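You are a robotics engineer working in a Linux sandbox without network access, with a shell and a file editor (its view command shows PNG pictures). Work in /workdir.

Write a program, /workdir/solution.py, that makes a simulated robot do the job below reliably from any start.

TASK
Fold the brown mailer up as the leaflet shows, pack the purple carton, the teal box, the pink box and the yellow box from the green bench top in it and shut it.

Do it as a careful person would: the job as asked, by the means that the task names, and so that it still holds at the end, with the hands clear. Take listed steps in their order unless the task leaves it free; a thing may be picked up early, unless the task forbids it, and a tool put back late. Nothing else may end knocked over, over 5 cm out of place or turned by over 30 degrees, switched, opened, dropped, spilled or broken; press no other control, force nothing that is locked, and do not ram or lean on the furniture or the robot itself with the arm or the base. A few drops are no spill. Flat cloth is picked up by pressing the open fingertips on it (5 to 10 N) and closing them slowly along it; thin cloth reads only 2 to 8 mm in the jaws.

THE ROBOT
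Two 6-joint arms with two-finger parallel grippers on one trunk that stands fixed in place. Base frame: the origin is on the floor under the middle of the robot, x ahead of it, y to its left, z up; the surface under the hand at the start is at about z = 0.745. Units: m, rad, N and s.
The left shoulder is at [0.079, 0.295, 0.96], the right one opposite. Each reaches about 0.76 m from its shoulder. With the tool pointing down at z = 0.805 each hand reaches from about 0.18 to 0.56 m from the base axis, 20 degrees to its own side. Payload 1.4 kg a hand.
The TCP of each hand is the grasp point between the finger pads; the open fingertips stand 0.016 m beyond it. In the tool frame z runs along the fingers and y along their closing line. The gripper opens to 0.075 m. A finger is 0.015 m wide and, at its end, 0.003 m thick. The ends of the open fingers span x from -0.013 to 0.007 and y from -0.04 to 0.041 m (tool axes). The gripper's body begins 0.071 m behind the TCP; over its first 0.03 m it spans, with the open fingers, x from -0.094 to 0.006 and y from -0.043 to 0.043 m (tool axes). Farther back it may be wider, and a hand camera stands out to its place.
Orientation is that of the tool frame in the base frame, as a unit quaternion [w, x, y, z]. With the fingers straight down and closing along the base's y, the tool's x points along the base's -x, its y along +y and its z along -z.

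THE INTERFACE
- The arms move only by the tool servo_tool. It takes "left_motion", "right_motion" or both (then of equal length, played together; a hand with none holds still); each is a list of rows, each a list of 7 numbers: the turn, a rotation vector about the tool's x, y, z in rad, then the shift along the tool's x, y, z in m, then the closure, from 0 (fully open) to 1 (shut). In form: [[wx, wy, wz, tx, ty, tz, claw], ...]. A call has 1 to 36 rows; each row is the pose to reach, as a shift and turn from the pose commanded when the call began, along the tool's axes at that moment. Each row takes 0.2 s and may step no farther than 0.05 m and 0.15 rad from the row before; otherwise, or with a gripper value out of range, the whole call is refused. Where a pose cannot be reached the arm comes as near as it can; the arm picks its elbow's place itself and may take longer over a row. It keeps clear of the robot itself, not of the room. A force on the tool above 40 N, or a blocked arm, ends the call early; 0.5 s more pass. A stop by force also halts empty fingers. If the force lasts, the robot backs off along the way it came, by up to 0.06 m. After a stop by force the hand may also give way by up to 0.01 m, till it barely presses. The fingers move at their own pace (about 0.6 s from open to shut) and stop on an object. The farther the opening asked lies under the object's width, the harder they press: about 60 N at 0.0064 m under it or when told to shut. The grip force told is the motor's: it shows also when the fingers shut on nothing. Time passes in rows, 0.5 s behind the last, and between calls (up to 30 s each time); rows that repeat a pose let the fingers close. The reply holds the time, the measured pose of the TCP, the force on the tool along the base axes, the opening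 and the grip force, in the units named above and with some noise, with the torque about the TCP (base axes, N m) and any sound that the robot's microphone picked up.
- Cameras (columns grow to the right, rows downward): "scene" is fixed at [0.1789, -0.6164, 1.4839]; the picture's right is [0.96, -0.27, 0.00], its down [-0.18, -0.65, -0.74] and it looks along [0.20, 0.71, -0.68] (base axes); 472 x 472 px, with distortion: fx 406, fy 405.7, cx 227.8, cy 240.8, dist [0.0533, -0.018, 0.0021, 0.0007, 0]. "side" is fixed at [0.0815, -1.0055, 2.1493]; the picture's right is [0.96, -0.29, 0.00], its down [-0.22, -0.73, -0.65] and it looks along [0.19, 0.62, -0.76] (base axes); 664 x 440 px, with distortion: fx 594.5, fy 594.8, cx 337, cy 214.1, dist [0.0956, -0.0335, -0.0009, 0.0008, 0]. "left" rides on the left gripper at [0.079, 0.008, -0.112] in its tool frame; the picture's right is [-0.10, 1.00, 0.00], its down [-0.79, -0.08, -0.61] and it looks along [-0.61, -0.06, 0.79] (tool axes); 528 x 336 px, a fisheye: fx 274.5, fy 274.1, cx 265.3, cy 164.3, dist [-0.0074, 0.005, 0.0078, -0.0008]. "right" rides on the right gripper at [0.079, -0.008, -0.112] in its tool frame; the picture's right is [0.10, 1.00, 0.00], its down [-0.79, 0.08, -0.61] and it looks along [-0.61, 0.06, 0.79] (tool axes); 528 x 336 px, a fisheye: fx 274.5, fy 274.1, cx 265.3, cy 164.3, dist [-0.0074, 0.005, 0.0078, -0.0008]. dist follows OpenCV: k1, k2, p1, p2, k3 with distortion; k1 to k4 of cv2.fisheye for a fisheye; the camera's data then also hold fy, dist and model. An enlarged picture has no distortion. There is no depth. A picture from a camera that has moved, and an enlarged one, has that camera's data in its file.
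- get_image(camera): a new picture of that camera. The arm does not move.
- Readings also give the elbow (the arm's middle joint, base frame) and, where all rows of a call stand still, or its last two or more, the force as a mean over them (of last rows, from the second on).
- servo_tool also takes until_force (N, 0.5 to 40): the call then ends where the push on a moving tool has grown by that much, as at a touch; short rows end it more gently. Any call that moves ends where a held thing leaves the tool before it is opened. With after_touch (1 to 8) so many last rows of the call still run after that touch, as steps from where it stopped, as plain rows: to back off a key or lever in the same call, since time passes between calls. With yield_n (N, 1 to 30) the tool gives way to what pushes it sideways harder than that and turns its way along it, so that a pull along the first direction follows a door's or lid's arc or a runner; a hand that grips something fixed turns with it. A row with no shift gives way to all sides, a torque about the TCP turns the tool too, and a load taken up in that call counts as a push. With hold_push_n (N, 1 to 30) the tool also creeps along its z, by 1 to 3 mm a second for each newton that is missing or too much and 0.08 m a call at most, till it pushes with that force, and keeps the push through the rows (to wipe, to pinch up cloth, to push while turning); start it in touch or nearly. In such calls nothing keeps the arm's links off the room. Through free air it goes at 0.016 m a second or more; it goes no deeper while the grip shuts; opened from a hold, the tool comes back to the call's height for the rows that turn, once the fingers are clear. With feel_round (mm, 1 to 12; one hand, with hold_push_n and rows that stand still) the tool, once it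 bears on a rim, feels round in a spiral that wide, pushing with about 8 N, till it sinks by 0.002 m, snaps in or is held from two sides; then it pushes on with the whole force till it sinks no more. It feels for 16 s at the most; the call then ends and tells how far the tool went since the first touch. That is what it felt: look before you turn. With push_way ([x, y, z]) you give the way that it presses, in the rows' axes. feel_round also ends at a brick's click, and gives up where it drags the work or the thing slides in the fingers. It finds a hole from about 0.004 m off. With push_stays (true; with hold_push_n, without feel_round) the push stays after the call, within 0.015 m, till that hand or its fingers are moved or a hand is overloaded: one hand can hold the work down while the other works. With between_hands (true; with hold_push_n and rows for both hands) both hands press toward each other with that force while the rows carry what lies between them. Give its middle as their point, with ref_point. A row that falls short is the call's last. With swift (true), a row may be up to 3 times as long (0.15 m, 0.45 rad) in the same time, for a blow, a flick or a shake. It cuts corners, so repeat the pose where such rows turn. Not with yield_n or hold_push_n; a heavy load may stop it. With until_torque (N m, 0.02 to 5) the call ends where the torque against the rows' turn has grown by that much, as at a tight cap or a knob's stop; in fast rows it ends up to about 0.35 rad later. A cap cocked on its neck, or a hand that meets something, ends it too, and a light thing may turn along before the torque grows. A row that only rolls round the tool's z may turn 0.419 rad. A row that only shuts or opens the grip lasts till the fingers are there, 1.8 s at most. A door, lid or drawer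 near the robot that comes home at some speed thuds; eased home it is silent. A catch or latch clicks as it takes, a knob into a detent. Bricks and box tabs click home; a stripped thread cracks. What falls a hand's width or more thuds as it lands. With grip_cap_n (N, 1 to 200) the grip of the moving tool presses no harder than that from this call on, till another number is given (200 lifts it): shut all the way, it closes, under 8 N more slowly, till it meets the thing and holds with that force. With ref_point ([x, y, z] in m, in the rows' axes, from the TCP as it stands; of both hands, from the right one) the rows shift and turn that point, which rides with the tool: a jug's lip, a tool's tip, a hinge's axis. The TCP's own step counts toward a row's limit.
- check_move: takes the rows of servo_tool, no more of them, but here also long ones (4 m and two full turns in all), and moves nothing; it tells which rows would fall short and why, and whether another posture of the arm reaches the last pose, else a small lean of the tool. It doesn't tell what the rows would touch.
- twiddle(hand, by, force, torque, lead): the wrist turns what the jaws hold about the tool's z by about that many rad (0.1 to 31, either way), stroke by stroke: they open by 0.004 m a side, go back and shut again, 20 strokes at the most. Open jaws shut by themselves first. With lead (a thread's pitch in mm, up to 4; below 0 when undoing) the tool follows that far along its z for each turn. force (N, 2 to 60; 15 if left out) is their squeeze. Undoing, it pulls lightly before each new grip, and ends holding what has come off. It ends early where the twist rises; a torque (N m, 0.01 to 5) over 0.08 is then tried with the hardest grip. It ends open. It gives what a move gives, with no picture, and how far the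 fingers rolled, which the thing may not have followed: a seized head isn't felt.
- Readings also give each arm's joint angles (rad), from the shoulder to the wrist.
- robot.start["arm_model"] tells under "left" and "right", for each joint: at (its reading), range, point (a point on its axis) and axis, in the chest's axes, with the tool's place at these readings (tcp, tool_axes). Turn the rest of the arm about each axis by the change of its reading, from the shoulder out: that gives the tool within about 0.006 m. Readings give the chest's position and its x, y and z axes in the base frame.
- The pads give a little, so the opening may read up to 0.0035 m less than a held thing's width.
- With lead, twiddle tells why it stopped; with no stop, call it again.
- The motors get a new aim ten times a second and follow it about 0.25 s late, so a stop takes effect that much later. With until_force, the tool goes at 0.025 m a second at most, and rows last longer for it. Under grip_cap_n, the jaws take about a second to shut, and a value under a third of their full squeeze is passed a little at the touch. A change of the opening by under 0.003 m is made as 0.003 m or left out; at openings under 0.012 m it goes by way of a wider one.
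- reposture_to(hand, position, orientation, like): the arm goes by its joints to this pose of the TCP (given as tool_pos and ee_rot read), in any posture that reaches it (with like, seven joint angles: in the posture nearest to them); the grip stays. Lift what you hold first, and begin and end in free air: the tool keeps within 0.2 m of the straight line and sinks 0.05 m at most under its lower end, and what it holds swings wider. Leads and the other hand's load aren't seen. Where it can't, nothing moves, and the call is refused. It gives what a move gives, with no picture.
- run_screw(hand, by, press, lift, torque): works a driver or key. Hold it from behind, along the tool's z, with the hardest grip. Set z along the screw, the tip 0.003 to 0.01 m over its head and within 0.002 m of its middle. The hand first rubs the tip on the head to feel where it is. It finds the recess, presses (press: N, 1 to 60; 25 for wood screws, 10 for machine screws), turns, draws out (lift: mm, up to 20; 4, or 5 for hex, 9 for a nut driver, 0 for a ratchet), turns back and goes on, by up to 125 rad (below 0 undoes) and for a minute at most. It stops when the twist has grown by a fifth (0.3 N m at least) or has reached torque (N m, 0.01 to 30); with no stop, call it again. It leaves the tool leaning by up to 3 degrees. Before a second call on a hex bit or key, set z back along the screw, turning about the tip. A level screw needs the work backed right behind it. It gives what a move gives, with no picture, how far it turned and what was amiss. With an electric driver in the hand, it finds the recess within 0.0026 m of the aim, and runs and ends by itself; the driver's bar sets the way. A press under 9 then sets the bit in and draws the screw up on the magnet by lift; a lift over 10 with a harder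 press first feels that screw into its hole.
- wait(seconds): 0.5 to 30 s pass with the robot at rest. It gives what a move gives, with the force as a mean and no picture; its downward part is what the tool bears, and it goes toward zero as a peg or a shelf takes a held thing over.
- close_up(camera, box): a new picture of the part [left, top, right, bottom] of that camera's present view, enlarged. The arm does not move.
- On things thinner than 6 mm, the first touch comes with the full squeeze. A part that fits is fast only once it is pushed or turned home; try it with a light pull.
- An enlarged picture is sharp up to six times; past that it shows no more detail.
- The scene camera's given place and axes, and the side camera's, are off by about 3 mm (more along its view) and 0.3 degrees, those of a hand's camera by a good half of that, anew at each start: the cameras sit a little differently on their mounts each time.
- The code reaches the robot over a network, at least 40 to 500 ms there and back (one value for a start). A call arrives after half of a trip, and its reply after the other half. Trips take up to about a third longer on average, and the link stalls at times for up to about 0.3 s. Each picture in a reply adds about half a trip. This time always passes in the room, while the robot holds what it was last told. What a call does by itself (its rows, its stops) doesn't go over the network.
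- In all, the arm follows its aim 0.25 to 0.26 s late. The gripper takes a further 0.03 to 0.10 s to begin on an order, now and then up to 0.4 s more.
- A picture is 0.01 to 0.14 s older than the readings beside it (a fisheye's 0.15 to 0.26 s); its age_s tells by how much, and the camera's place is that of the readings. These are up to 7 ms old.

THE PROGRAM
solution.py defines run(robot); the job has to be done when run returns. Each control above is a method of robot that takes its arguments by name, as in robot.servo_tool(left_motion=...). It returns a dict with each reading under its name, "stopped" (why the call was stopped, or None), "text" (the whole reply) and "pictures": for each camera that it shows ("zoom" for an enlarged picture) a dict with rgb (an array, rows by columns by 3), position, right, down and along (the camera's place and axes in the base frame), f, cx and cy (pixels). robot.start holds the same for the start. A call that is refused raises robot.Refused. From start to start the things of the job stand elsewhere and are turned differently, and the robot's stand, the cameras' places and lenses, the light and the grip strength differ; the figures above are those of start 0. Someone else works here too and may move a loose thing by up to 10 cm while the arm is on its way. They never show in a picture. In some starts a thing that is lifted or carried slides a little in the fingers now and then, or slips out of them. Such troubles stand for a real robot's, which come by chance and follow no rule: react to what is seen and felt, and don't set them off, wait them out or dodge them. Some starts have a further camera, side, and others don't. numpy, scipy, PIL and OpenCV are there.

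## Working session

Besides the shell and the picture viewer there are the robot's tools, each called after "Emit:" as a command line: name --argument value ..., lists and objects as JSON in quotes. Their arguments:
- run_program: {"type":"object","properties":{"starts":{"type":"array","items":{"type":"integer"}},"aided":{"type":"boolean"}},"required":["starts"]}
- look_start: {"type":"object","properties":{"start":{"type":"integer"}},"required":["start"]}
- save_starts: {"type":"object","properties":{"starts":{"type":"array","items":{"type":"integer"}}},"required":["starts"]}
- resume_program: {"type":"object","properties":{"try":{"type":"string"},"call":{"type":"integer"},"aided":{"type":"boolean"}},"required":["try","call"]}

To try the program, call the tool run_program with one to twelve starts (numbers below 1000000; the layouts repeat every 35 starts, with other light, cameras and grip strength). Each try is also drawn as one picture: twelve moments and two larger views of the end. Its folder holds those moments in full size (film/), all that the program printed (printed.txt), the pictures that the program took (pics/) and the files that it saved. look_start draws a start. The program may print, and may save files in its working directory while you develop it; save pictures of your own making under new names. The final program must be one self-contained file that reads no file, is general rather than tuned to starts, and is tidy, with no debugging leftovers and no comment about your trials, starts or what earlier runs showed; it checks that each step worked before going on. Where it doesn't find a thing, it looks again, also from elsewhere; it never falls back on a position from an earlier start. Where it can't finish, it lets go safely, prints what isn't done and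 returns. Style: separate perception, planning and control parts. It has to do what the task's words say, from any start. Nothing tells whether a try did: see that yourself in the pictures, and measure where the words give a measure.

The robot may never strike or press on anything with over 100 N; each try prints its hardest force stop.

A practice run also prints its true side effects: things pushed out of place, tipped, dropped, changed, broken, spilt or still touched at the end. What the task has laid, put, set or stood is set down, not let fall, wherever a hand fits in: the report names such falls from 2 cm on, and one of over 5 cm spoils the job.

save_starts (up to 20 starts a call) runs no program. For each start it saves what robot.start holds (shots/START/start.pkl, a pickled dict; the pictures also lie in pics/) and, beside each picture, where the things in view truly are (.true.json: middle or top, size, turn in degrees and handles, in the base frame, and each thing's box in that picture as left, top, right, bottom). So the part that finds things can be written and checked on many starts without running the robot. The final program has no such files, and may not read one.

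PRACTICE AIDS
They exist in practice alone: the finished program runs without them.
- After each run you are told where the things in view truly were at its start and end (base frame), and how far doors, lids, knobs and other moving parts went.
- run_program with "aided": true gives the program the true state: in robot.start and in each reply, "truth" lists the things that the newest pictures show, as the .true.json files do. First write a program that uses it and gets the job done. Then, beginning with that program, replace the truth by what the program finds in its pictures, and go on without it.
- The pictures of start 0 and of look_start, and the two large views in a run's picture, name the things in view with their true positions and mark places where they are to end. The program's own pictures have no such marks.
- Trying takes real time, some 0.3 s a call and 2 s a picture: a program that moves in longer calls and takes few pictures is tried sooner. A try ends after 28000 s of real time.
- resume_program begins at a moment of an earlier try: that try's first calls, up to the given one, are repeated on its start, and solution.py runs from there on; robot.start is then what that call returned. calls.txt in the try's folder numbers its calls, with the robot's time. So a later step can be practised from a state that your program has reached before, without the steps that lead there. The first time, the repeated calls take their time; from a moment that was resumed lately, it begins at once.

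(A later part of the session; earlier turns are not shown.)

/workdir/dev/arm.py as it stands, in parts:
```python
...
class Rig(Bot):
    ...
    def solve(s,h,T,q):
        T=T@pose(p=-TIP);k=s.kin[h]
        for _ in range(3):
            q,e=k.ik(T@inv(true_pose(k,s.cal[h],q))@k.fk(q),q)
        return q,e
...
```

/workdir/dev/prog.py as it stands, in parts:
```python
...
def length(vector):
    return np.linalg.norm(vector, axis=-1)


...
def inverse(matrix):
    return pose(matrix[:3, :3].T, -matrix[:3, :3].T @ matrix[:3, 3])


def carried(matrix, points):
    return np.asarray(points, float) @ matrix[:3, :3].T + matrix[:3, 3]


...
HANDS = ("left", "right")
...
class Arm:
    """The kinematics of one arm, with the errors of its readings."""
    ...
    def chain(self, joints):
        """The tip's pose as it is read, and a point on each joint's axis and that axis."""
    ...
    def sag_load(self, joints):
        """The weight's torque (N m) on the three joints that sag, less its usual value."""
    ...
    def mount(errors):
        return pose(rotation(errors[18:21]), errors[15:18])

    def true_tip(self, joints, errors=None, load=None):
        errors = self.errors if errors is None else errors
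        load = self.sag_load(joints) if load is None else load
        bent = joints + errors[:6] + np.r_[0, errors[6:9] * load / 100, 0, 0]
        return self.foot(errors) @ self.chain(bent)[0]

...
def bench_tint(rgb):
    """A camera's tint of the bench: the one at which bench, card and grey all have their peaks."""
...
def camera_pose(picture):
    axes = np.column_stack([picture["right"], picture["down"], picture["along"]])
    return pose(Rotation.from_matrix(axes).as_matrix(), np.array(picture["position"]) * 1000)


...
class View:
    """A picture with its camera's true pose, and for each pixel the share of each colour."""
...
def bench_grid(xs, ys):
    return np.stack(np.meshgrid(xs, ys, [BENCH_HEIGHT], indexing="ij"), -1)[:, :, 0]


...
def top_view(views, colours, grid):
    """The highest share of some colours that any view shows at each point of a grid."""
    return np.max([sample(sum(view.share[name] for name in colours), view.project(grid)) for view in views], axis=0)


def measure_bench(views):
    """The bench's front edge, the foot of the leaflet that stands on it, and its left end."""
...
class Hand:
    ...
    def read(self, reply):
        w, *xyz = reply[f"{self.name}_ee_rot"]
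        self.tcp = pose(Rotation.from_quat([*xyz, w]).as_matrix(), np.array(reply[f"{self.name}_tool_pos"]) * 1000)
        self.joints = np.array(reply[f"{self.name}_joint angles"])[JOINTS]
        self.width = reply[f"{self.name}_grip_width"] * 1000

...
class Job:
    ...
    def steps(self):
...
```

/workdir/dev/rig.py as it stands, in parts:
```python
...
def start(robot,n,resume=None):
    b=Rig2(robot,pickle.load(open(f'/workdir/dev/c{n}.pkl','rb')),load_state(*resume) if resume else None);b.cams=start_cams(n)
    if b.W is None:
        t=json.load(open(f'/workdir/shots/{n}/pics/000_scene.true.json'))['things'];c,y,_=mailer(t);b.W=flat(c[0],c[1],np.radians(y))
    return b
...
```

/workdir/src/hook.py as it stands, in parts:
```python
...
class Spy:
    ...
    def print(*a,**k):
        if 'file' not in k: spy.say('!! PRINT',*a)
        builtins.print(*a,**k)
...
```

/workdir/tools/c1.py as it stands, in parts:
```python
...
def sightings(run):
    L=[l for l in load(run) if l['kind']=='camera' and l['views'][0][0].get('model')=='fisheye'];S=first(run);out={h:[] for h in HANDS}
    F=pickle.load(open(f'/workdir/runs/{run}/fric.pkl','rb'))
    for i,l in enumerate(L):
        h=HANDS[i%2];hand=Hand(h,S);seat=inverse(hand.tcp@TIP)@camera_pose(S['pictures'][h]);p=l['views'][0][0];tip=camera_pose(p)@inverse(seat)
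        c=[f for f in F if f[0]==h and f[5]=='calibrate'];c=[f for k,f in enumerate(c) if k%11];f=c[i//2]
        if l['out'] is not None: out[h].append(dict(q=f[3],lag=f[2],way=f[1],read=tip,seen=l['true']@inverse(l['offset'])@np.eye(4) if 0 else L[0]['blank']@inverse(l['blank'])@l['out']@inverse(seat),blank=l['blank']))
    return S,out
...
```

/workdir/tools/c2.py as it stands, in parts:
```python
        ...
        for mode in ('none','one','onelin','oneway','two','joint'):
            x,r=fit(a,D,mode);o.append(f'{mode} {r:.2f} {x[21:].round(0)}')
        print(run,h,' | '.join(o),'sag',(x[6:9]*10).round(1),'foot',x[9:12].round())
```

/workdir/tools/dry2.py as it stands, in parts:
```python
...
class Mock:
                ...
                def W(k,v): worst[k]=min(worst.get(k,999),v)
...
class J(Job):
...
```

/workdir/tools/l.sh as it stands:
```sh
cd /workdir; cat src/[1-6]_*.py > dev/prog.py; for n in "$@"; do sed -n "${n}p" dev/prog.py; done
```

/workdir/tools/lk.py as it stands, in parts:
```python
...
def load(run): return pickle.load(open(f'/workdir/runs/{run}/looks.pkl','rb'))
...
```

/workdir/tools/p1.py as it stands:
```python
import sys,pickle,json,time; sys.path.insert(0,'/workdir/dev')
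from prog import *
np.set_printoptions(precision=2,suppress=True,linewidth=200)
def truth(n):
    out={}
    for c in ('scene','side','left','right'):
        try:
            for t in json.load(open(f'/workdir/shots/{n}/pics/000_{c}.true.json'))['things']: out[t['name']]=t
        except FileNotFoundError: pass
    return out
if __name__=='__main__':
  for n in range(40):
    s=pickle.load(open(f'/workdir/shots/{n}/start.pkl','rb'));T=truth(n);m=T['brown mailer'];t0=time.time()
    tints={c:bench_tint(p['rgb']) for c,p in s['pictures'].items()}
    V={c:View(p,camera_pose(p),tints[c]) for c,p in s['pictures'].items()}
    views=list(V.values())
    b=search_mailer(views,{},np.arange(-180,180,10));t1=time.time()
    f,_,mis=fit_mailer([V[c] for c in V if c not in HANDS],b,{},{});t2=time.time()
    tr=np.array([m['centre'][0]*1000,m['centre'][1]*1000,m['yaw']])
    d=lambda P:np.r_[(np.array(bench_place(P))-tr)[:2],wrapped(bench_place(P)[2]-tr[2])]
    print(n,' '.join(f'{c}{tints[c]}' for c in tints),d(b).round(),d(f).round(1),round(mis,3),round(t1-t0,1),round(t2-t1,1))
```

View /workdir/v/a.png

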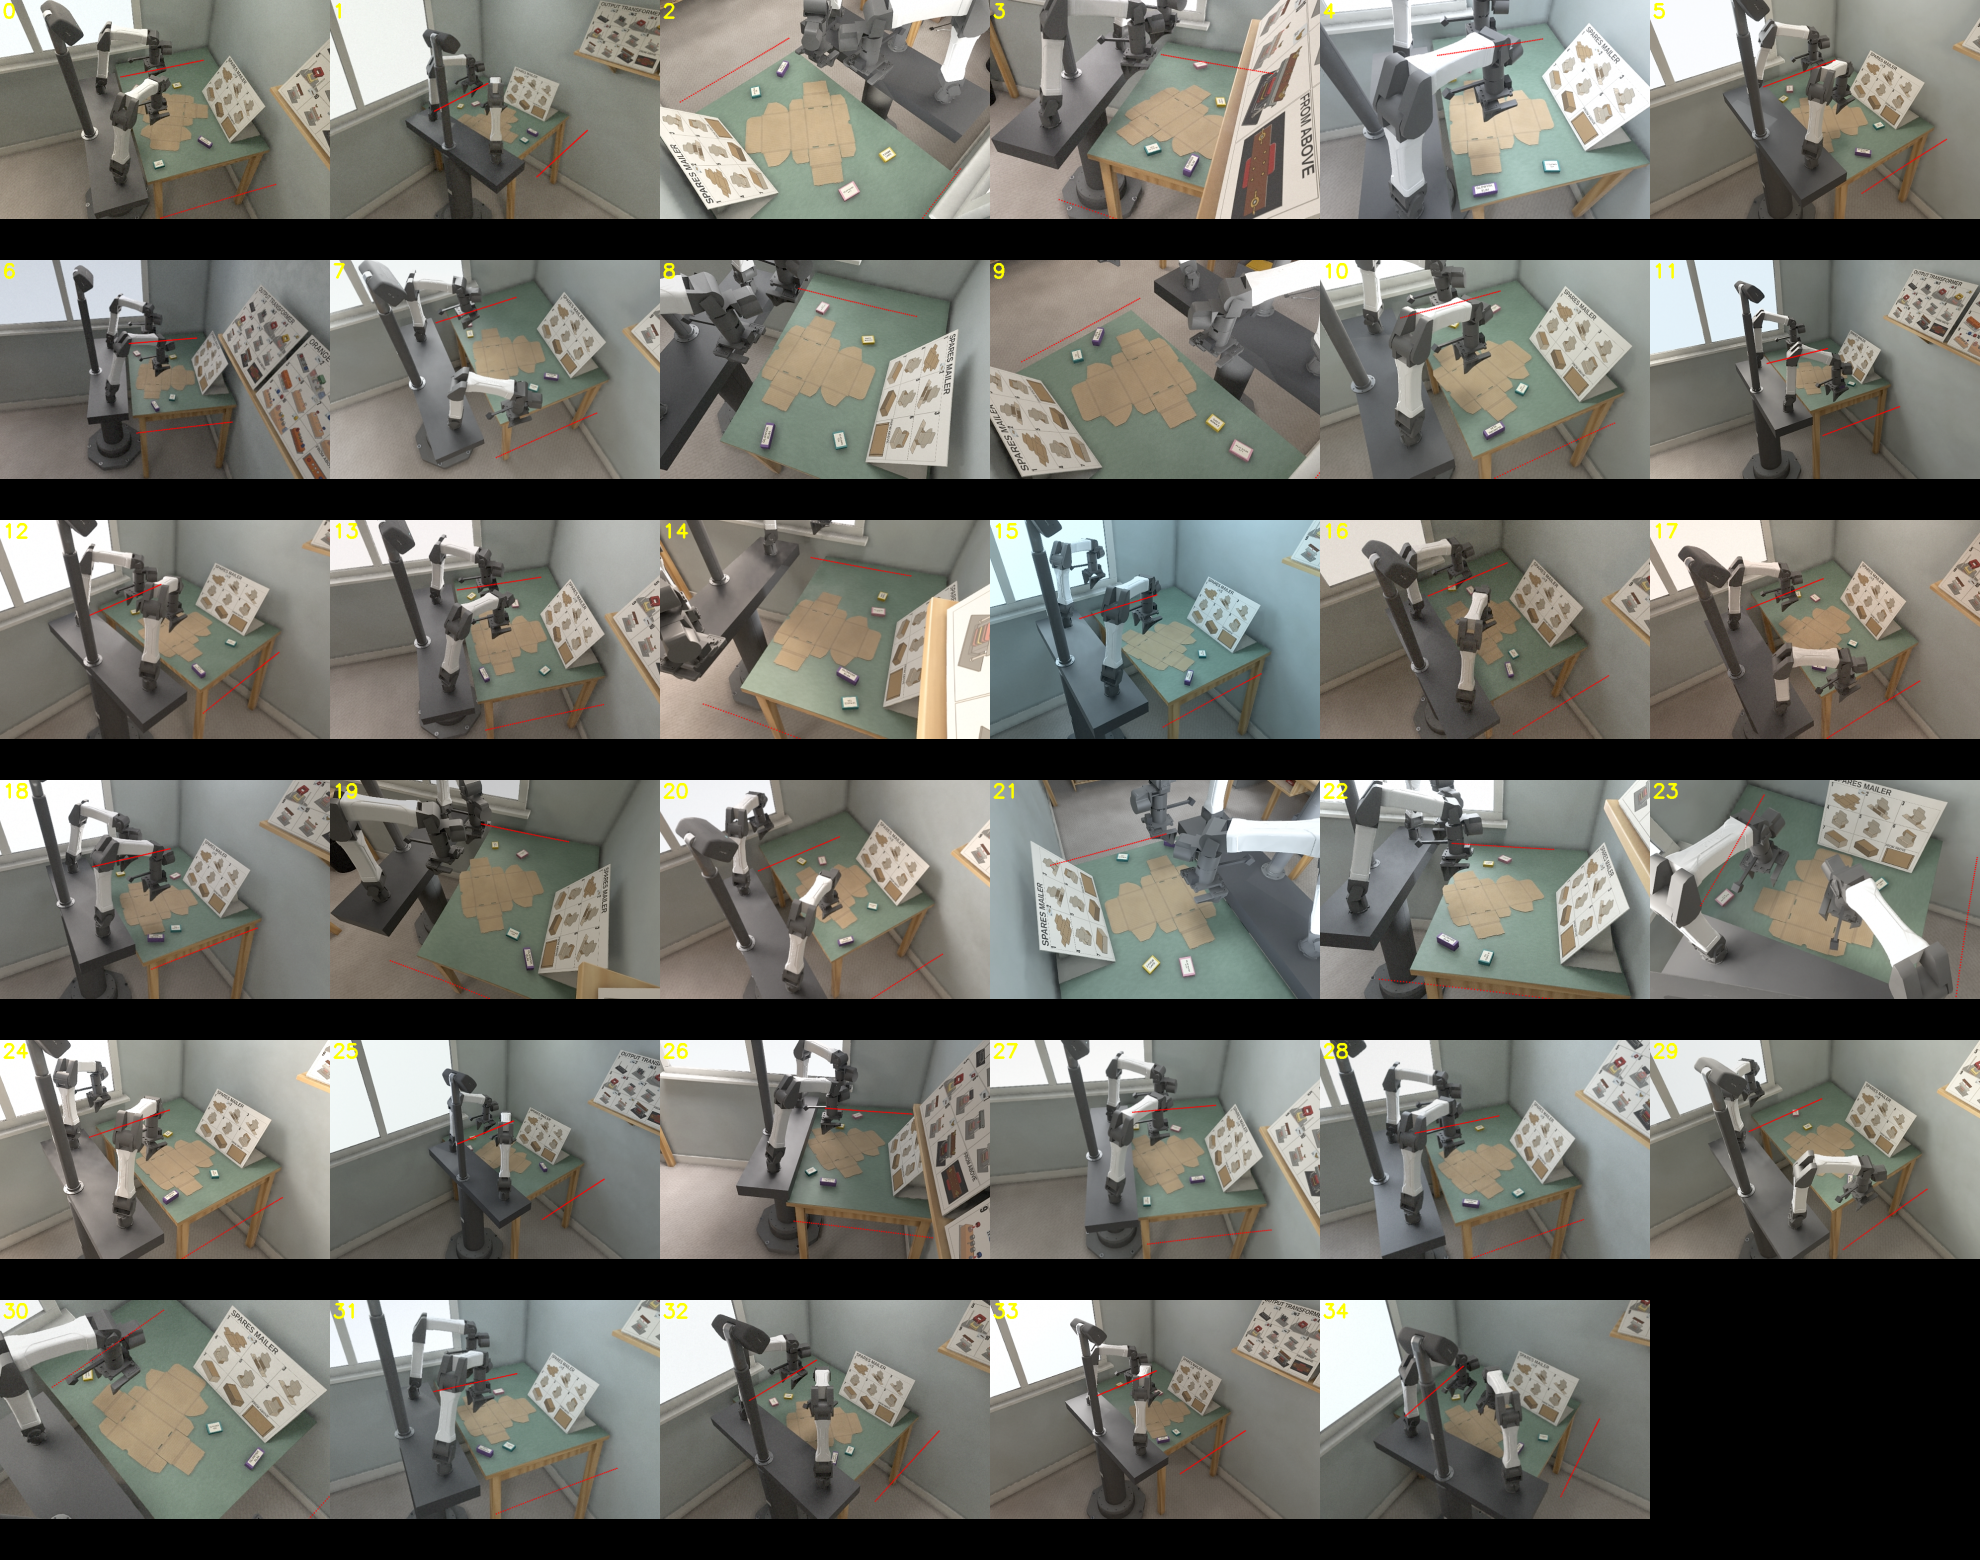

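```bash
cd /workdir; cat tools/dry2.py; cat tools/q.py; grep -h BENCH runs/068_*/log.txt
```

```text
import sys,pickle,inspect,collections; sys.path.insert(0,'/workdir/dev'); sys.path.insert(0,'/workdir/tools')
import rig as OLD
from arm import Kin
from p1 import truth
import prog
from prog import *
class Mock:
    class Refused(Exception): pass
    def __init__(s,n):
        s.start=pickle.load(open(f'/workdir/shots/{n}/start.pkl','rb'));s.kin={h:Kin(s.start['arm_model'][h]) for h in HANDS}
        s.arm={h:Arm(h,s.start) for h in HANDS};s.q={h:np.array(s.start[h+'_joint angles'])[JOINTS] for h in HANDS};s.qc=dict(s.q)
        s.C={h:Hand(h,s.start).tcp for h in HANDS};s.t=0;s.w={h:75 for h in HANDS};s.n=0;s.warn=collections.OrderedDict();s.pics=0
    def reply(s):
        r={'stopped':None,'text':'','heard':'click','t':s.t}
        for h in HANDS:
            T=s.arm[h].chain(s.q[h])[0]@inverse(TIP);w=Rotation.from_matrix(T[:3,:3]).as_quat()
            r.update({h+'_tool_pos':T[:3,3]/1000,h+'_ee_rot':[w[3],*w[:3]],h+'_grip_width':s.w[h]/1000,h+'_joint angles':np.insert(s.q[h],2,0)})
        return r
    def note(s,k,v):
        f=[x for x in inspect.stack(0) if isinstance(x.frame.f_locals.get('self'),Job) and x.function not in('move','until','<lambda>','<dictcomp>')]
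        key=(k,'/'.join(f'{x.function}:{x.lineno}' for x in f[:2]));s.warn[key]=min(s.warn.get(key,999),round(float(v),2))
    def servo_tool(s,**kw):
        hs=[h for h in HANDS if h+'_motion' in kw];C=dict(s.C);s.n+=1;worst={}
        for i in range(len(kw[hs[0]+'_motion'])):
            for h in hs:
                r=kw[h+'_motion'][i];T=C[h]@pose(rotation(r[:3]),np.array(r[3:6])*1000);d,a=apart(s.C[h],T);assert d<=50 and a<=8.59
                s.C[h]=T;Tm=T.copy();Tm[:3,3]/=1000;q,e=s.kin[h].ik(Tm,s.qc[h]);s.qc[h]=q
                s.q[h]=np.clip(s.q[h],q-Hand.LAG_RISING,q+Hand.LAG_FALLING);s.w[h]=75*(1-r[6])
                def W(k,v): worst[k]=min(worst.get(k,999),v)
                if e>1e-3: W('ik '+h,-e*1000)
                m=min((q-s.arm[h].low).min(),(s.arm[h].high-q).min())
                if m<.03: W(f'limit {h} j{np.argmin(np.minimum(q-s.arm[h].low,s.arm[h].high-q))}',m)
                b=OLD.body_gap(s.kin[h],q,s.w[h]/1000)
                if b<0: W('body '+h,b)
                p,rad=OLD.hull(s.kin[h],s.q[h],s.w[h]/1000);lo=((p[:,2]-rad)*1000-745)[np.r_[0:18,23:len(p)]].min()
                if lo<-5: W('low '+h,lo)
            c=OLD.clearance(s.kin,s.qc,{h:s.w[h]/1000 for h in HANDS})
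            if c<8: W('arms',c)
            s.t+=.2
        for k,v in worst.items(): s.note(k,v)
        s.t+=.9
        return s.reply()
    def wait(s,seconds): s.t+=seconds;return s.reply()
class J(Job):
    def __init__(s,robot,n):
        super().__init__(robot);s.T=truth(n);s.robot=robot;s.n=n
        s.eyes.whole=s.eyes.close=lambda *a:None
        w=s.rig._read
    def survey(s):
        m=s.T['brown mailer'];s.place=on_bench(m['centre'][0]*1000,m['centre'][1]*1000,m['yaw'])
        s.rig.move(**{hand: surveying(hand)[:1] for hand in HANDS}, hold=1)
        for P in zip(*[[watching(h),*calibrating(h,s.place),watching(h),*surveying(h),watching(h),surveying(h)[-1]] for h in HANDS]): s.rig.move(**{h:[p] for h,p in zip(HANDS,P)},speed=200,hold=1)
        p=s.robot.start['pictures'];V=[View(x,camera_pose(x),bench_tint(x['rgb'])) for c,x in p.items() if c not in HANDS]
        f,_,l=measure_bench(V);s.bench=(f,f+490,540)
        for k,b in s.boxes.items():
            t=s.T.get(k) or {'centre':[.5,.45],'yaw':0};b.place=on_bench(t['centre'][0]*1000,t['centre'][1]*1000,t['yaw']+90)
    def look(s,hands,unsure=None):
        away={h:[watching(h)] for h in hands if apart(s.hands[h].aim.tip,watching(h).tip)[0]>1}
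        if away: s.rig.move(**away,speed=220,hold=1)
        s.robot.pics+=len(hands)+2
    def locate(s,box,views,near=None): return True
    def shut(s,hand,widths): super().shut(hand,(-1,99))
    def pick(s,hand,box,grasp,squared,width):
        s.robot.said.append(f'{box.name[:2]}{hand[0].upper()}');return super().pick(hand,box,grasp,squared,0)
    def shows_inside(s,box,above):
        prog.search_box=lambda *a:s.place[:3,3];return super().shows_inside(box,above)
    def fold_wing(s,hand):
        try: super().fold_wing(hand)
        except Failed as f:
            if 'wing' not in str(f): raise
    def draw_nearer(s,hand,box): s.robot.said.append('<'+box.colour[0]+'>');super().draw_nearer(hand,box)
BENCH={}
_jf=Arm.joints_for
def jf(s,tip):
    try: return _jf(s,tip)
    except Failed:
        f=[x for x in inspect.stack(0) if isinstance(x.frame.f_locals.get('self'),Job) and x.function not in('move','until','<lambda>','<dictcomp>')]
        q,m=s.rough_joints(tip[None]);raise Failed('reach '+'/'.join(f'{x.function}:{x.lineno}' for x in f[:2])+f' side {s.side} tip {tip[:3,3].round()} z {tip[:3,2].round(2)} q {q[0].round(2)} m {m[0]:.2f}')
Arm.joints_for=jf
def one(n,verbose=False):
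    r=Mock(n);r.said=[];j=J(r,n);ts=[];err=''
    for name,step in j.steps():
        t=r.t
        try: step()
        except Failed as f: err=f'{name}: {f}';break
        ts.append(round(r.t-t))
        if name.startswith('clear'): r.said.append(' '+' '.join(str(np.round(bench_place(b.place)).astype(int)) for b in j.boxes.values())+' ')
    return n,ts,r.n,err,np.round(j.bench),''.join(r.said),r.warn
if __name__=='__main__':
    from multiprocessing import Pool
    seen={}
    for n,ts,calls,err,bench,said,warn in Pool(2).imap(one,[int(a) for a in sys.argv[1:]] or range(35)):
        print(n,ts,calls,bench,said,err,flush=True)
        for k,v in warn.items(): seen.setdefault(k,[]).append((v,n))
    for k,v in seen.items(): print(k,len(v),sorted(v)[:4])
import sys,pickle; sys.path.insert(0,'/workdir/dev')
from prog import *
import prog
np.set_printoptions(precision=2,suppress=True,linewidth=200)
S=pickle.load(open('/workdir/shots/0/start.pkl','rb'));A={h:Arm(h,S) for h in HANDS}
def show(h,W,ts):
    q,m=A[h].rough_joints(np.array([W@t.tip for t in ts]))
    for t,a,b in zip(ts,q,m): print((W@t.tip)[:3,3].round(),a,round(b,2))
import rig as OLD
from arm import Kin
KIN={h:Kin(S['arm_model'][h]) for h in HANDS}
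def stats(h,ts,W=np.eye(4)):
    q,m=A[h].rough_joints(np.array([W@t.tip for t in ts]))
    body=min(OLD.body_gap(KIN[h],a,(t.opening or 0)/1000) for a,t in zip(q,ts))
    low=min(((lambda p,r:((p[:,2]-r)*1000-745)[np.r_[0:18,23:len(p)]].min())(*OLD.hull(KIN[h],a,0))) for a in q)
    return f'm {m.min():.2f}@{m.argmin()} body {body:.0f} low {low:.0f}'
def arms(L,R,W=np.eye(4)):
    q={h:A[h].rough_joints(np.array([W@t.tip for t in ts]))[0] for h,ts in (('left',L),('right',R))}
    n=max(len(L),len(R))
    return round(min(OLD.clearance(KIN,{h:q[h][min(i,len(q[h])-1)] for h in HANDS},{'left':(L[min(i,len(L)-1)].opening or 0)/1000,'right':(R[min(i,len(R)-1)].opening or 0)/1000}) for i in range(n)))
#47 48s BENCH (295 790 500)
#47 67s BENCH (270 765 590)
```

```bash
cd /workdir; python3 - <<'E'
import re
s=open('tools/dry2.py').read()
s=s.replace("""                if lo<-5: W('low '+h,lo)
""","""                if lo<-5: W('low '+h,lo)
                P,R=p*1000,rad*1000;f,_,l=s.bench
                g=(length(np.maximum(np.c_[P[:,0]-f-200,l-50-P[:,1],P[:,2]-912,865-P[:,2]],0))-R).min()
                if g<12: W('sill',g)
                g=(l+10-P[:,1]-R).min()
                if g<12: W('wall',g)
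                for b in s.job.boxes.values() if s.step not in(0,1,6) else ():
                    if not b.packed:
                        g=(length(np.maximum(np.abs(carried(inverse(b.place),P)-Z*b.size[2]/2)-b.size/2,0))-R).min()
                        if g<8: W('box',g)
""")
s=s.replace("f,_,l=measure_bench(V);s.bench=(f,f+490,540)","s.bench=s.robot.bench")
s=s.replace("    r=Mock(n);r.said=[];j=J(r,n);ts=[];err=''\n    for name,step in j.steps():\n","""    r=Mock(n);r.said=[];j=r.job=J(r,n);ts=[];err=''
    V=[View(x,camera_pose(x),bench_tint(x['rgb'])) for c,x in r.start['pictures'].items()];f,_,l=measure_bench(V);r.bench=(f,f+490,max(l,500))
    for r.step,(name,step) in enumerate(j.steps()):
""")
open('tools/dry2.py','w').write(s)
E
sed -n '/^def hull/,/^def /p' dev/rig.py; python3 - <<'E'
import sys; sys.path.insert(0,'tools')
from lk import *
for n in range(35):
    S=pickle.load(open(f'shots/{n}/start.pkl','rb'))
    V=[View(x,camera_pose(x),bench_tint(x['rgb'])) for c,x in S['pictures'].items()]
    xs,ys=np.arange(100,900,5),np.arange(-750,750,5);g=cv2.blur(top_view(V,['bench'],bench_grid(xs,ys)),(3,3))>.7
    print(n,np.round(measure_bench(V)),np.median([ys[r][0] for r in g if r.any()]),end=' | ')
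E
sh tools/l.sh; python3 -u tools/dry2.py 19 22 21
```

```text
def hull(k,q,w):
    T,P,A=k.chain(q);t=np.linspace(0,1,6)[:,None];c=np.vstack([HS[:2,:3]+[0,w/2,0],HS[:2,:3]-[0,w/2,0],HS[2:,:3]])
    return np.vstack([P[i]+(P[i+1]-P[i])*t for i in (2,3,4)]+[tf(T,c)]),np.r_[np.repeat([.044,.052,.04],6),HS[:2,3],HS[:,3]]
def clearance(kin,q,w):
0 [185. 695. 630.] -355.0 | 1 [185. 700. 665.] -300.0 | 2 [235. 760. 550.] -435.0 | 3 [180. 700. 655.] -315.0 | 4 [185. 675. 650.] -320.0 | 5 [165. 635. 545.] -410.0 | 6 [190. 695. 635.] -405.0 | 7 [275. 785. 605.] -350.0 | 8 [215. 740. 645.] -350.0 | 9 [280. 820. 510.] -475.0 | 10 [240. 765. 555.] -395.0 | 11 [225. 730. 730.] -255.0 | 12 [270. 830. 550.] -520.0 | 13 [185. 685. 600.] -350.0 | 14 [285. 790. 550.] -405.0 | 15 [280. 790. 550.] -410.0 | 16 [130. 655. 650.] -300.0 | 17 [290. 780. 655.] -300.0 | 18 [175. 870. 540.] -440.0 | 19 [280. 785. 515.] -465.0 | 20 [275. 780. 705.] -240.0 | 21 [140. 655. 460.] -495.0 | 22 [285. 785. 510.] -450.0 | 23 [135. 625. 595.] -350.0 | 24 [280. 780. 680.] -350.0 | 25 [140. 635. 655.] -377.5 | 26 [150. 630. 565.] -400.0 | 27 [150. 630. 610.] -345.0 | 28 [240. 735. 675.] -295.0 | 29 [275. 785. 655.] -305.0 | 30 [190. 680. 645.] -325.0 | 31 [235. 725. 648.] -355.0 | 32 [140. 680. 595.] -350.0 | 33 [185. 675. 655.] -290.0 | 34 [190. 870. 570.] -375.0 | 19 [48, 135, 106, 60, 107, 86, 120, 109] 253 [280. 770. 515.] yeLpiLteRteL<p>puRpuL [570 410  15] [490 440  15] [410 440  15] [ 330  440 -135] puLpiLteLyeL 
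22 [49, 110, 106, 60, 107, 86, 120, 109] 249 [285. 775. 510.] yeLpiLpuRpuLteRteL [505 440  15] [ 595  440 -165] [415 440  15] [335 440  45] puLpiLteLyeL 
21 [49, 114, 120, 60, 107, 86, 121, 109] 254 [140. 630. 500.] piLyeLpuRpuLteRteL [450 440  15] [540 440  15] [280 440  60] [ 360  440 -165] puLpiLteLyeL 
('sill', 'transfer:1503/park:1522') 3 [(-32.99, 21), (-27.47, 22), (-23.36, 19)]
('wall', 'transfer:1503/park:1522') 3 [(-16.78, 21), (-4.07, 22), (0.73, 19)]
('sill', 'set_down:1484/transfer:1505') 3 [(-40.0, 21), (-32.74, 22), (-28.05, 19)]
('wall', 'set_down:1484/transfer:1505') 3 [(-16.56, 21), (-3.91, 22), (0.88, 19)]
('sill', 'set_down:1489/transfer:1505') 3 [(-40.0, 21), (-30.71, 22), (-26.5, 19)]
('wall', 'set_down:1489/transfer:1505') 3 [(-15.44, 21), (-2.98, 22), (1.83, 19)]
('sill', 'travel:1446/hover:1461') 3 [(-16.0, 19), (-16.0, 21), (-16.0, 22)]
('sill', 'park:1520/clear_bench:1537') 3 [(-16.0, 22), (-14.69, 19), (-5.04, 21)]
('sill', 'turn_back_wall:1637/attempt:1624') 3 [(-25.23, 21), (-13.98, 22), (-9.04, 19)]
('low left', 'turn_back_wall:1645/attempt:1624') 3 [(-10.62, 22), (-10.61, 21), (-10.58, 19)]
('low left', 'turn_back_wall:1648/attempt:1624') 3 [(-5.47, 21), (-5.47, 22), (-5.46, 19)]
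('sill', 'roll_side:1725/attempt:1696') 2 [(-38.27, 22), (-33.25, 19)]
('sill', 'roll_side:1727/attempt:1696') 2 [(-20.53, 22), (-15.49, 19)]
('sill', 'pick:1472/pack_box:1766') 3 [(-26.46, 21), (-16.66, 22), (-16.0, 19)]
('sill', 'pick:1474/pack_box:1766') 3 [(-26.46, 21), (-16.66, 22), (-14.0, 19)]
('sill', 'pack_box:1772/pack:1750') 3 [(-23.33, 21), (-16.0, 19), (-16.0, 22)]
('wall', 'travel:1446/hover:1461') 2 [(-1.43, 21), (8.71, 22)]
('box', 'roll_side:1725/attempt:1696') 2 [(4.44, 21), (5.25, 22)]
('body right', 'pick:1472/transfer:1499') 1 [(-1.85, 21)]
('wall', 'roll_side:1725/attempt:1696') 1 [(11.6, 21)]
('box', 'roll_side:1727/attempt:1696') 1 [(7.16, 21)]
('wall', 'pick:1472/pack_box:1766') 1 [(3.73, 21)]
('wall', 'pick:1474/pack_box:1766') 1 [(3.73, 21)]
('wall', 'pack_box:1772/pack:1750') 1 [(3.83, 21)]
```

```bash
cd /workdir; cat > tools/c3.py <<'E'
from c1 import *
np.set_printoptions(precision=1,suppress=True,linewidth=220)
K=np.array([80,80,80,10,10,10.])
def grav(a,q):
    tip,points,axes=a.chain(q);centres=[points[1:3].mean(0),points[2:4].mean(0),points[4],carried(tip,(-43,0,-116))];t=np.zeros(6)
    for c,m,b in zip(centres,(1.4,1.0,.7,.9),(2,3,4,6)):
        l=(c-points[:b])/1000;t[:b]-=9.81*m*(axes[:b,0]*l[:,1]-axes[:b,1]*l[:,0])
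    return t
def fit(a,D,mode,t0=(.5,.1),gw=1):
    loads=[a.sag_load(d['q']) for d in D];G=[grav(a,d['q']) for d in D];T0=np.repeat(t0,3)
    ne={'joint':6,'two':2,'one':1,'jg':7,'twog':3,'oneg':2}[mode]
    def links(d,g,x):
        tau=K*d['lag']+gw*g;s=np.tanh(tau/T0);give=.078
        if mode.endswith('g'): give=.078+x[-1]/200;x=x[:-1]
        p=np.repeat(x,6//len(x))
        return d['q']-p*s/1000-give*(d['lag']+gw*np.r_[0,0,0,0,g[4]/10,0])
    def res(x):
        R=[]
        for d,l,g in zip(D,loads,G):
            m=inverse(d['seen'])@a.true_tip(links(d,g,x[21:]),x[:21],l)@a.mount(x[:21]);R.append(np.r_[m[:3,3],200*cv2.Rodrigues(m[:3,:3])[0].ravel()])
        return np.array(R)
    sc=np.r_[Arm.ERROR_SIZES,[10]*ne]
    x=least_squares(lambda x:np.r_[res(x).ravel()*2,x/sc],np.zeros(21+ne),x_scale=sc,method='lm').x
    return x,np.sqrt((res(x)**2).sum(1).mean())
if __name__=='__main__':
  for run in sys.argv[1:]:
    S,out=sightings(run)
    for h in HANDS:
        a=Arm(h,S);D=out[h][:10];o=[]
        for mode,t0,gw in (('two',(.3,.1),0),('two',(.3,.1),1),('two',(.6,.3),1),('two',(.1,.02),1),('twog',(.3,.1),1),('joint',(.3,.1),1),('joint',(.3,.1),0)):
            x,r=fit(a,D,mode,t0,gw);o.append(f'{r:.2f} {x[21:].round(0)}')
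        print(run[4:],h[0],' | '.join(o),'sag',(x[6:9]*10).round(1))
  print(np.array([np.r_[grav(a,d['q']),K*d['lag']] for d in D]).round(2))
E
cd tools; python3 c3.py 068_start0 068_start19 068_start21 068_start24
```

```text
start0 l 1.63 [0. 4.] | 1.83 [1. 4.] | 1.82 [2. 7.] | 1.85 [1. 3.] | 1.82 [1. 4. 6.] | 1.83 [ 1.  2. -1.  1.  4.  5.] | 1.52 [ 2. -1. -1.  3.  3.  5.] sag [0.4 0.6 2.6]
start0 r 1.36 [ 1. -1.] | 1.15 [ 3. -1.] | 1.17 [ 3. -2.] | 1.13 [ 3. -0.] | 1.02 [ 3.  0. -9.] | 1.15 [ 3. -0. -0. -0.  0. -1.] | 1.04 [ 3. -2. -2. -1. -1. -1.] sag [0.4 0.5 0.8]
start19 l 0.94 [ 0. -0.] | 0.89 [2. 0.] | 0.89 [2. 1.] | 0.89 [1. 0.] | 0.82 [ 2.  1. -6.] | 0.89 [ 2.  1. -1. -0.  1.  0.] | 0.74 [ 2. -1.  0.  0.  1.  0.] sag [0.3 0.4 0.9]
start19 r 1.63 [ 1. -3.] | 1.50 [ 3. -3.] | 1.43 [ 5. -6.] | 1.55 [ 3. -2.] | 1.26 [  4.  -2. -16.] | 1.35 [ 4.  0. -1.  0. -1. -6.] | 1.07 [ 5. -2. -1. -3. -2. -6.] sag [-0.2  0.5  1.4]
start21 l 2.43 [ 0. 11.] | 4.04 [ 2. 10.] | 3.88 [ 3. 17.] | 4.16 [2. 7.] | 3.48 [-0.  5. 48.] | 3.96 [ 1.  2. -3. -0.  7. 12.] | 2.16 [ 1.  1. -1. 12.  8. 13.] sag [ 1.3 -1.4  1.4]
start21 r 1.31 [ 1. -1.] | 1.13 [ 3. -0.] | 1.13 [ 4. -2.] | 1.12 [ 3. -0.] | 1.07 [ 4.  0. -9.] | 1.11 [ 4. -0. -0.  0.  1. -1.] | 1.04 [ 4. -1.  0. -0. -0. -1.] sag [0.1 0.1 1. ]
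start24 l 1.49 [ 1. -2.] | 1.28 [ 3. -3.] | 1.29 [ 4. -5.] | 1.30 [ 3. -2.] | 1.17 [ 4. -2. -9.] | 1.26 [ 4.  1. -3.  0. -2. -4.] | 1.07 [ 4. -1.  1. -1. -2. -4.] sag [ 0.1 -0.2  0.9]
start24 r 1.48 [ 1. -2.] | 1.02 [ 5. -3.] | 1.05 [ 7. -6.] | 1.01 [ 5. -2.] | 0.94 [ 6. -2. -7.] | 1.01 [ 5. -0. -1. -2. -3. -3.] | 0.89 [ 5. -1. -1. -2. -3. -3.] sag [0.1 0.5 0.6]
[[ 0.   4.8  6.   0.8  0.2  0.  -0.5 -2.   2.1 -0.3 -0.1 -0.1]
 [ 0.  10.1  5.7  0.5 -0.   0.  -0.5  1.2 -0.6  0.1  0.1  0.2]
 [ 0.   9.8  5.9  1.1  0.2  0.  -0.6  2.3  1.1 -0.3 -0.2 -0.2]
 [ 0.   7.6  5.1  0.7  0.3  0.  -0.8 -1.8  0.7  0.2 -0.2 -0.3]
 [ 0.   9.5  5.8  1.2 -0.1  0.   0.3  2.  -1.6  0.2  0.2  0.2]
 [ 0.   9.3  5.4  0.5 -0.   0.  -0.5 -2.2  1.4  0.1 -0.2  0.2]
 [ 0.   8.2  6.1  1.4  0.1  0.  -0.2 -3.1  1.8 -0.3 -0.1 -0.2]
 [ 0.   9.2  5.1  0.5 -0.1 -0.   0.7  2.   1.3  0.1  0.2 -0.1]
 [ 0.   9.2  5.7  1.   0.3  0.  -0.5 -2.4  0.9 -0.2 -0.2  0.2]
 [ 0.   4.1  6.2  1.1  0.1  0.   0.2 -0.8  0.3  0.2  0.1 -0.2]]
```

```bash
cd /workdir; cat > tools/c4.py <<'E'
from c3 import *
def fit(a,D,f,sc):
    loads=[a.sag_load(d['q']) for d in D];G=[grav(a,d['q']) for d in D]
    def res(x,idx):
        R=[]
        for i in idx:
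            d=D[i];m=inverse(d['seen'])@a.true_tip(d['q']-f(d,G[i],x[21:])/1000,x[:21],loads[i])@a.mount(x[:21]);R.append(np.r_[m[:3,3],200*cv2.Rodrigues(m[:3,:3])[0].ravel()])
        return np.array(R)
    sc=np.r_[Arm.ERROR_SIZES,sc];I=list(range(len(D)))
    r=least_squares(lambda x:np.r_[res(x,I).ravel()*2,x/sc],np.zeros(len(sc)),x_scale=sc,method='lm');x=r.x;J=r.jac;H=J@np.linalg.solve(J.T@J,J.T);R=res(x,I)
    loo=np.array([np.linalg.solve(np.eye(6)-H[6*i:6*i+6,6*i:6*i+6],R[i]) for i in I])
    return x,np.sqrt((R**2).sum(1).mean()),np.sqrt((loo[:,:3]**2).sum(1).mean())
def S(d,k=1): return np.clip(d['lag']/(k*np.array([.004,.012,.01,.012,.012,.012])),-1,1)
M={'none':(lambda d,g,x:78*d['lag'],[1]),
 'joint':(lambda d,g,x:78*d['lag']+x*S(d),[4,2,2,6,6,6]),
 'j+sag':(lambda d,g,x:78*d['lag']+x[:6]*S(d)+np.eye(6)[4]*g[4]*x[6],[4,2,2,6,6,6,20]),
 'lin+sag':(lambda d,g,x:78*d['lag']+x[:6]*d['lag']/[.007,.025,.018,.02,.02,.02]+np.eye(6)[4]*g[4]*x[6],[4,2,2,6,6,6,20]),
 'j1+w+sag':(lambda d,g,x:78*d['lag']+x[[0,3,3,1,1,1]]*S(d)+np.eye(6)[4]*g[4]*x[2],[4,6,20,2]),
 'way+sag':(lambda d,g,x:78*d['lag']+x[:6]*d['way']+np.eye(6)[4]*g[4]*x[6],[4,2,2,6,6,6,20]),
}
print(list(M))
for run in sys.argv[1:]:
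    S_,out=sightings(run)
    for h in HANDS:
        a=Arm(h,S_);D=out[h][:10];o=[]
        for k,(f,sc) in M.items():
            x,r,loo=fit(a,D,f,sc);o.append(f'{r:.2f}/{loo:.2f}'+(f' {x[21:].round(0)}' if k in('j+sag','j1+w+sag') else ''))
        print(run[4:],h[0],' | '.join(o))
E
cd tools; python3 c4.py 068_start0 068_start19 068_start21 068_start24
```

```text
['none', 'joint', 'j+sag', 'lin+sag', 'j1+w+sag', 'way+sag']
start0 l 2.08/2.28 | 1.52/2.26 | 1.52/2.26 [ 2. -1. -1.  3.  3.  4.  1.] | 1.52/2.28 | 1.55/2.10 [ 2.  3.  1. -1.] | 1.48/2.22
start0 r 1.52/1.98 | 1.04/1.58 | 1.04/1.54 [ 2. -1. -1. -1. -0. -1.  8.] | 1.07/1.66 | 1.04/1.47 [ 2. -1.  6. -1.] | 0.99/1.44
start19 l 0.95/1.10 | 0.72/1.05 | 0.72/1.04 [ 2. -1.  0. -0.  1.  0.  5.] | 0.73/1.09 | 0.84/1.07 [ 2.  0.  0. -1.] | 0.72/0.95
start19 r 2.03/2.02 | 1.08/1.54 | 1.05/1.48 [ 4. -2. -1. -3. -0. -5. 14.] | 1.04/1.52 | 1.28/1.60 [ 3. -3.  7. -2.] | 0.99/1.35
start21 l 4.65/4.01 | 2.17/2.74 | 2.16/2.78 [ 1.  1. -1. 12.  7. 12. -7.] | 2.02/2.62 | 2.36/2.71 [ 2. 11.  6. -0.] | 2.16/2.84
start21 r 1.41/1.71 | 1.03/1.36 | 1.04/1.37 [ 3. -1.  0. -0. -0. -1.  3.] | 1.07/1.47 | 1.07/1.30 [ 3. -1.  2. -0.] | 1.04/1.35
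start24 l 1.85/1.94 | 1.08/1.40 | 1.07/1.36 [ 4. -1.  1. -1. -1. -3. 10.] | 1.16/1.58 | 1.22/1.46 [ 3. -2. 10. -0.] | 1.05/1.30
start24 r 1.86/2.09 | 0.88/1.56 | 0.88/1.58 [ 5. -0. -0. -2. -2. -3.  6.] | 0.99/1.77 | 0.90/1.21 [ 5. -2.  7. -1.] | 0.84/1.38
```

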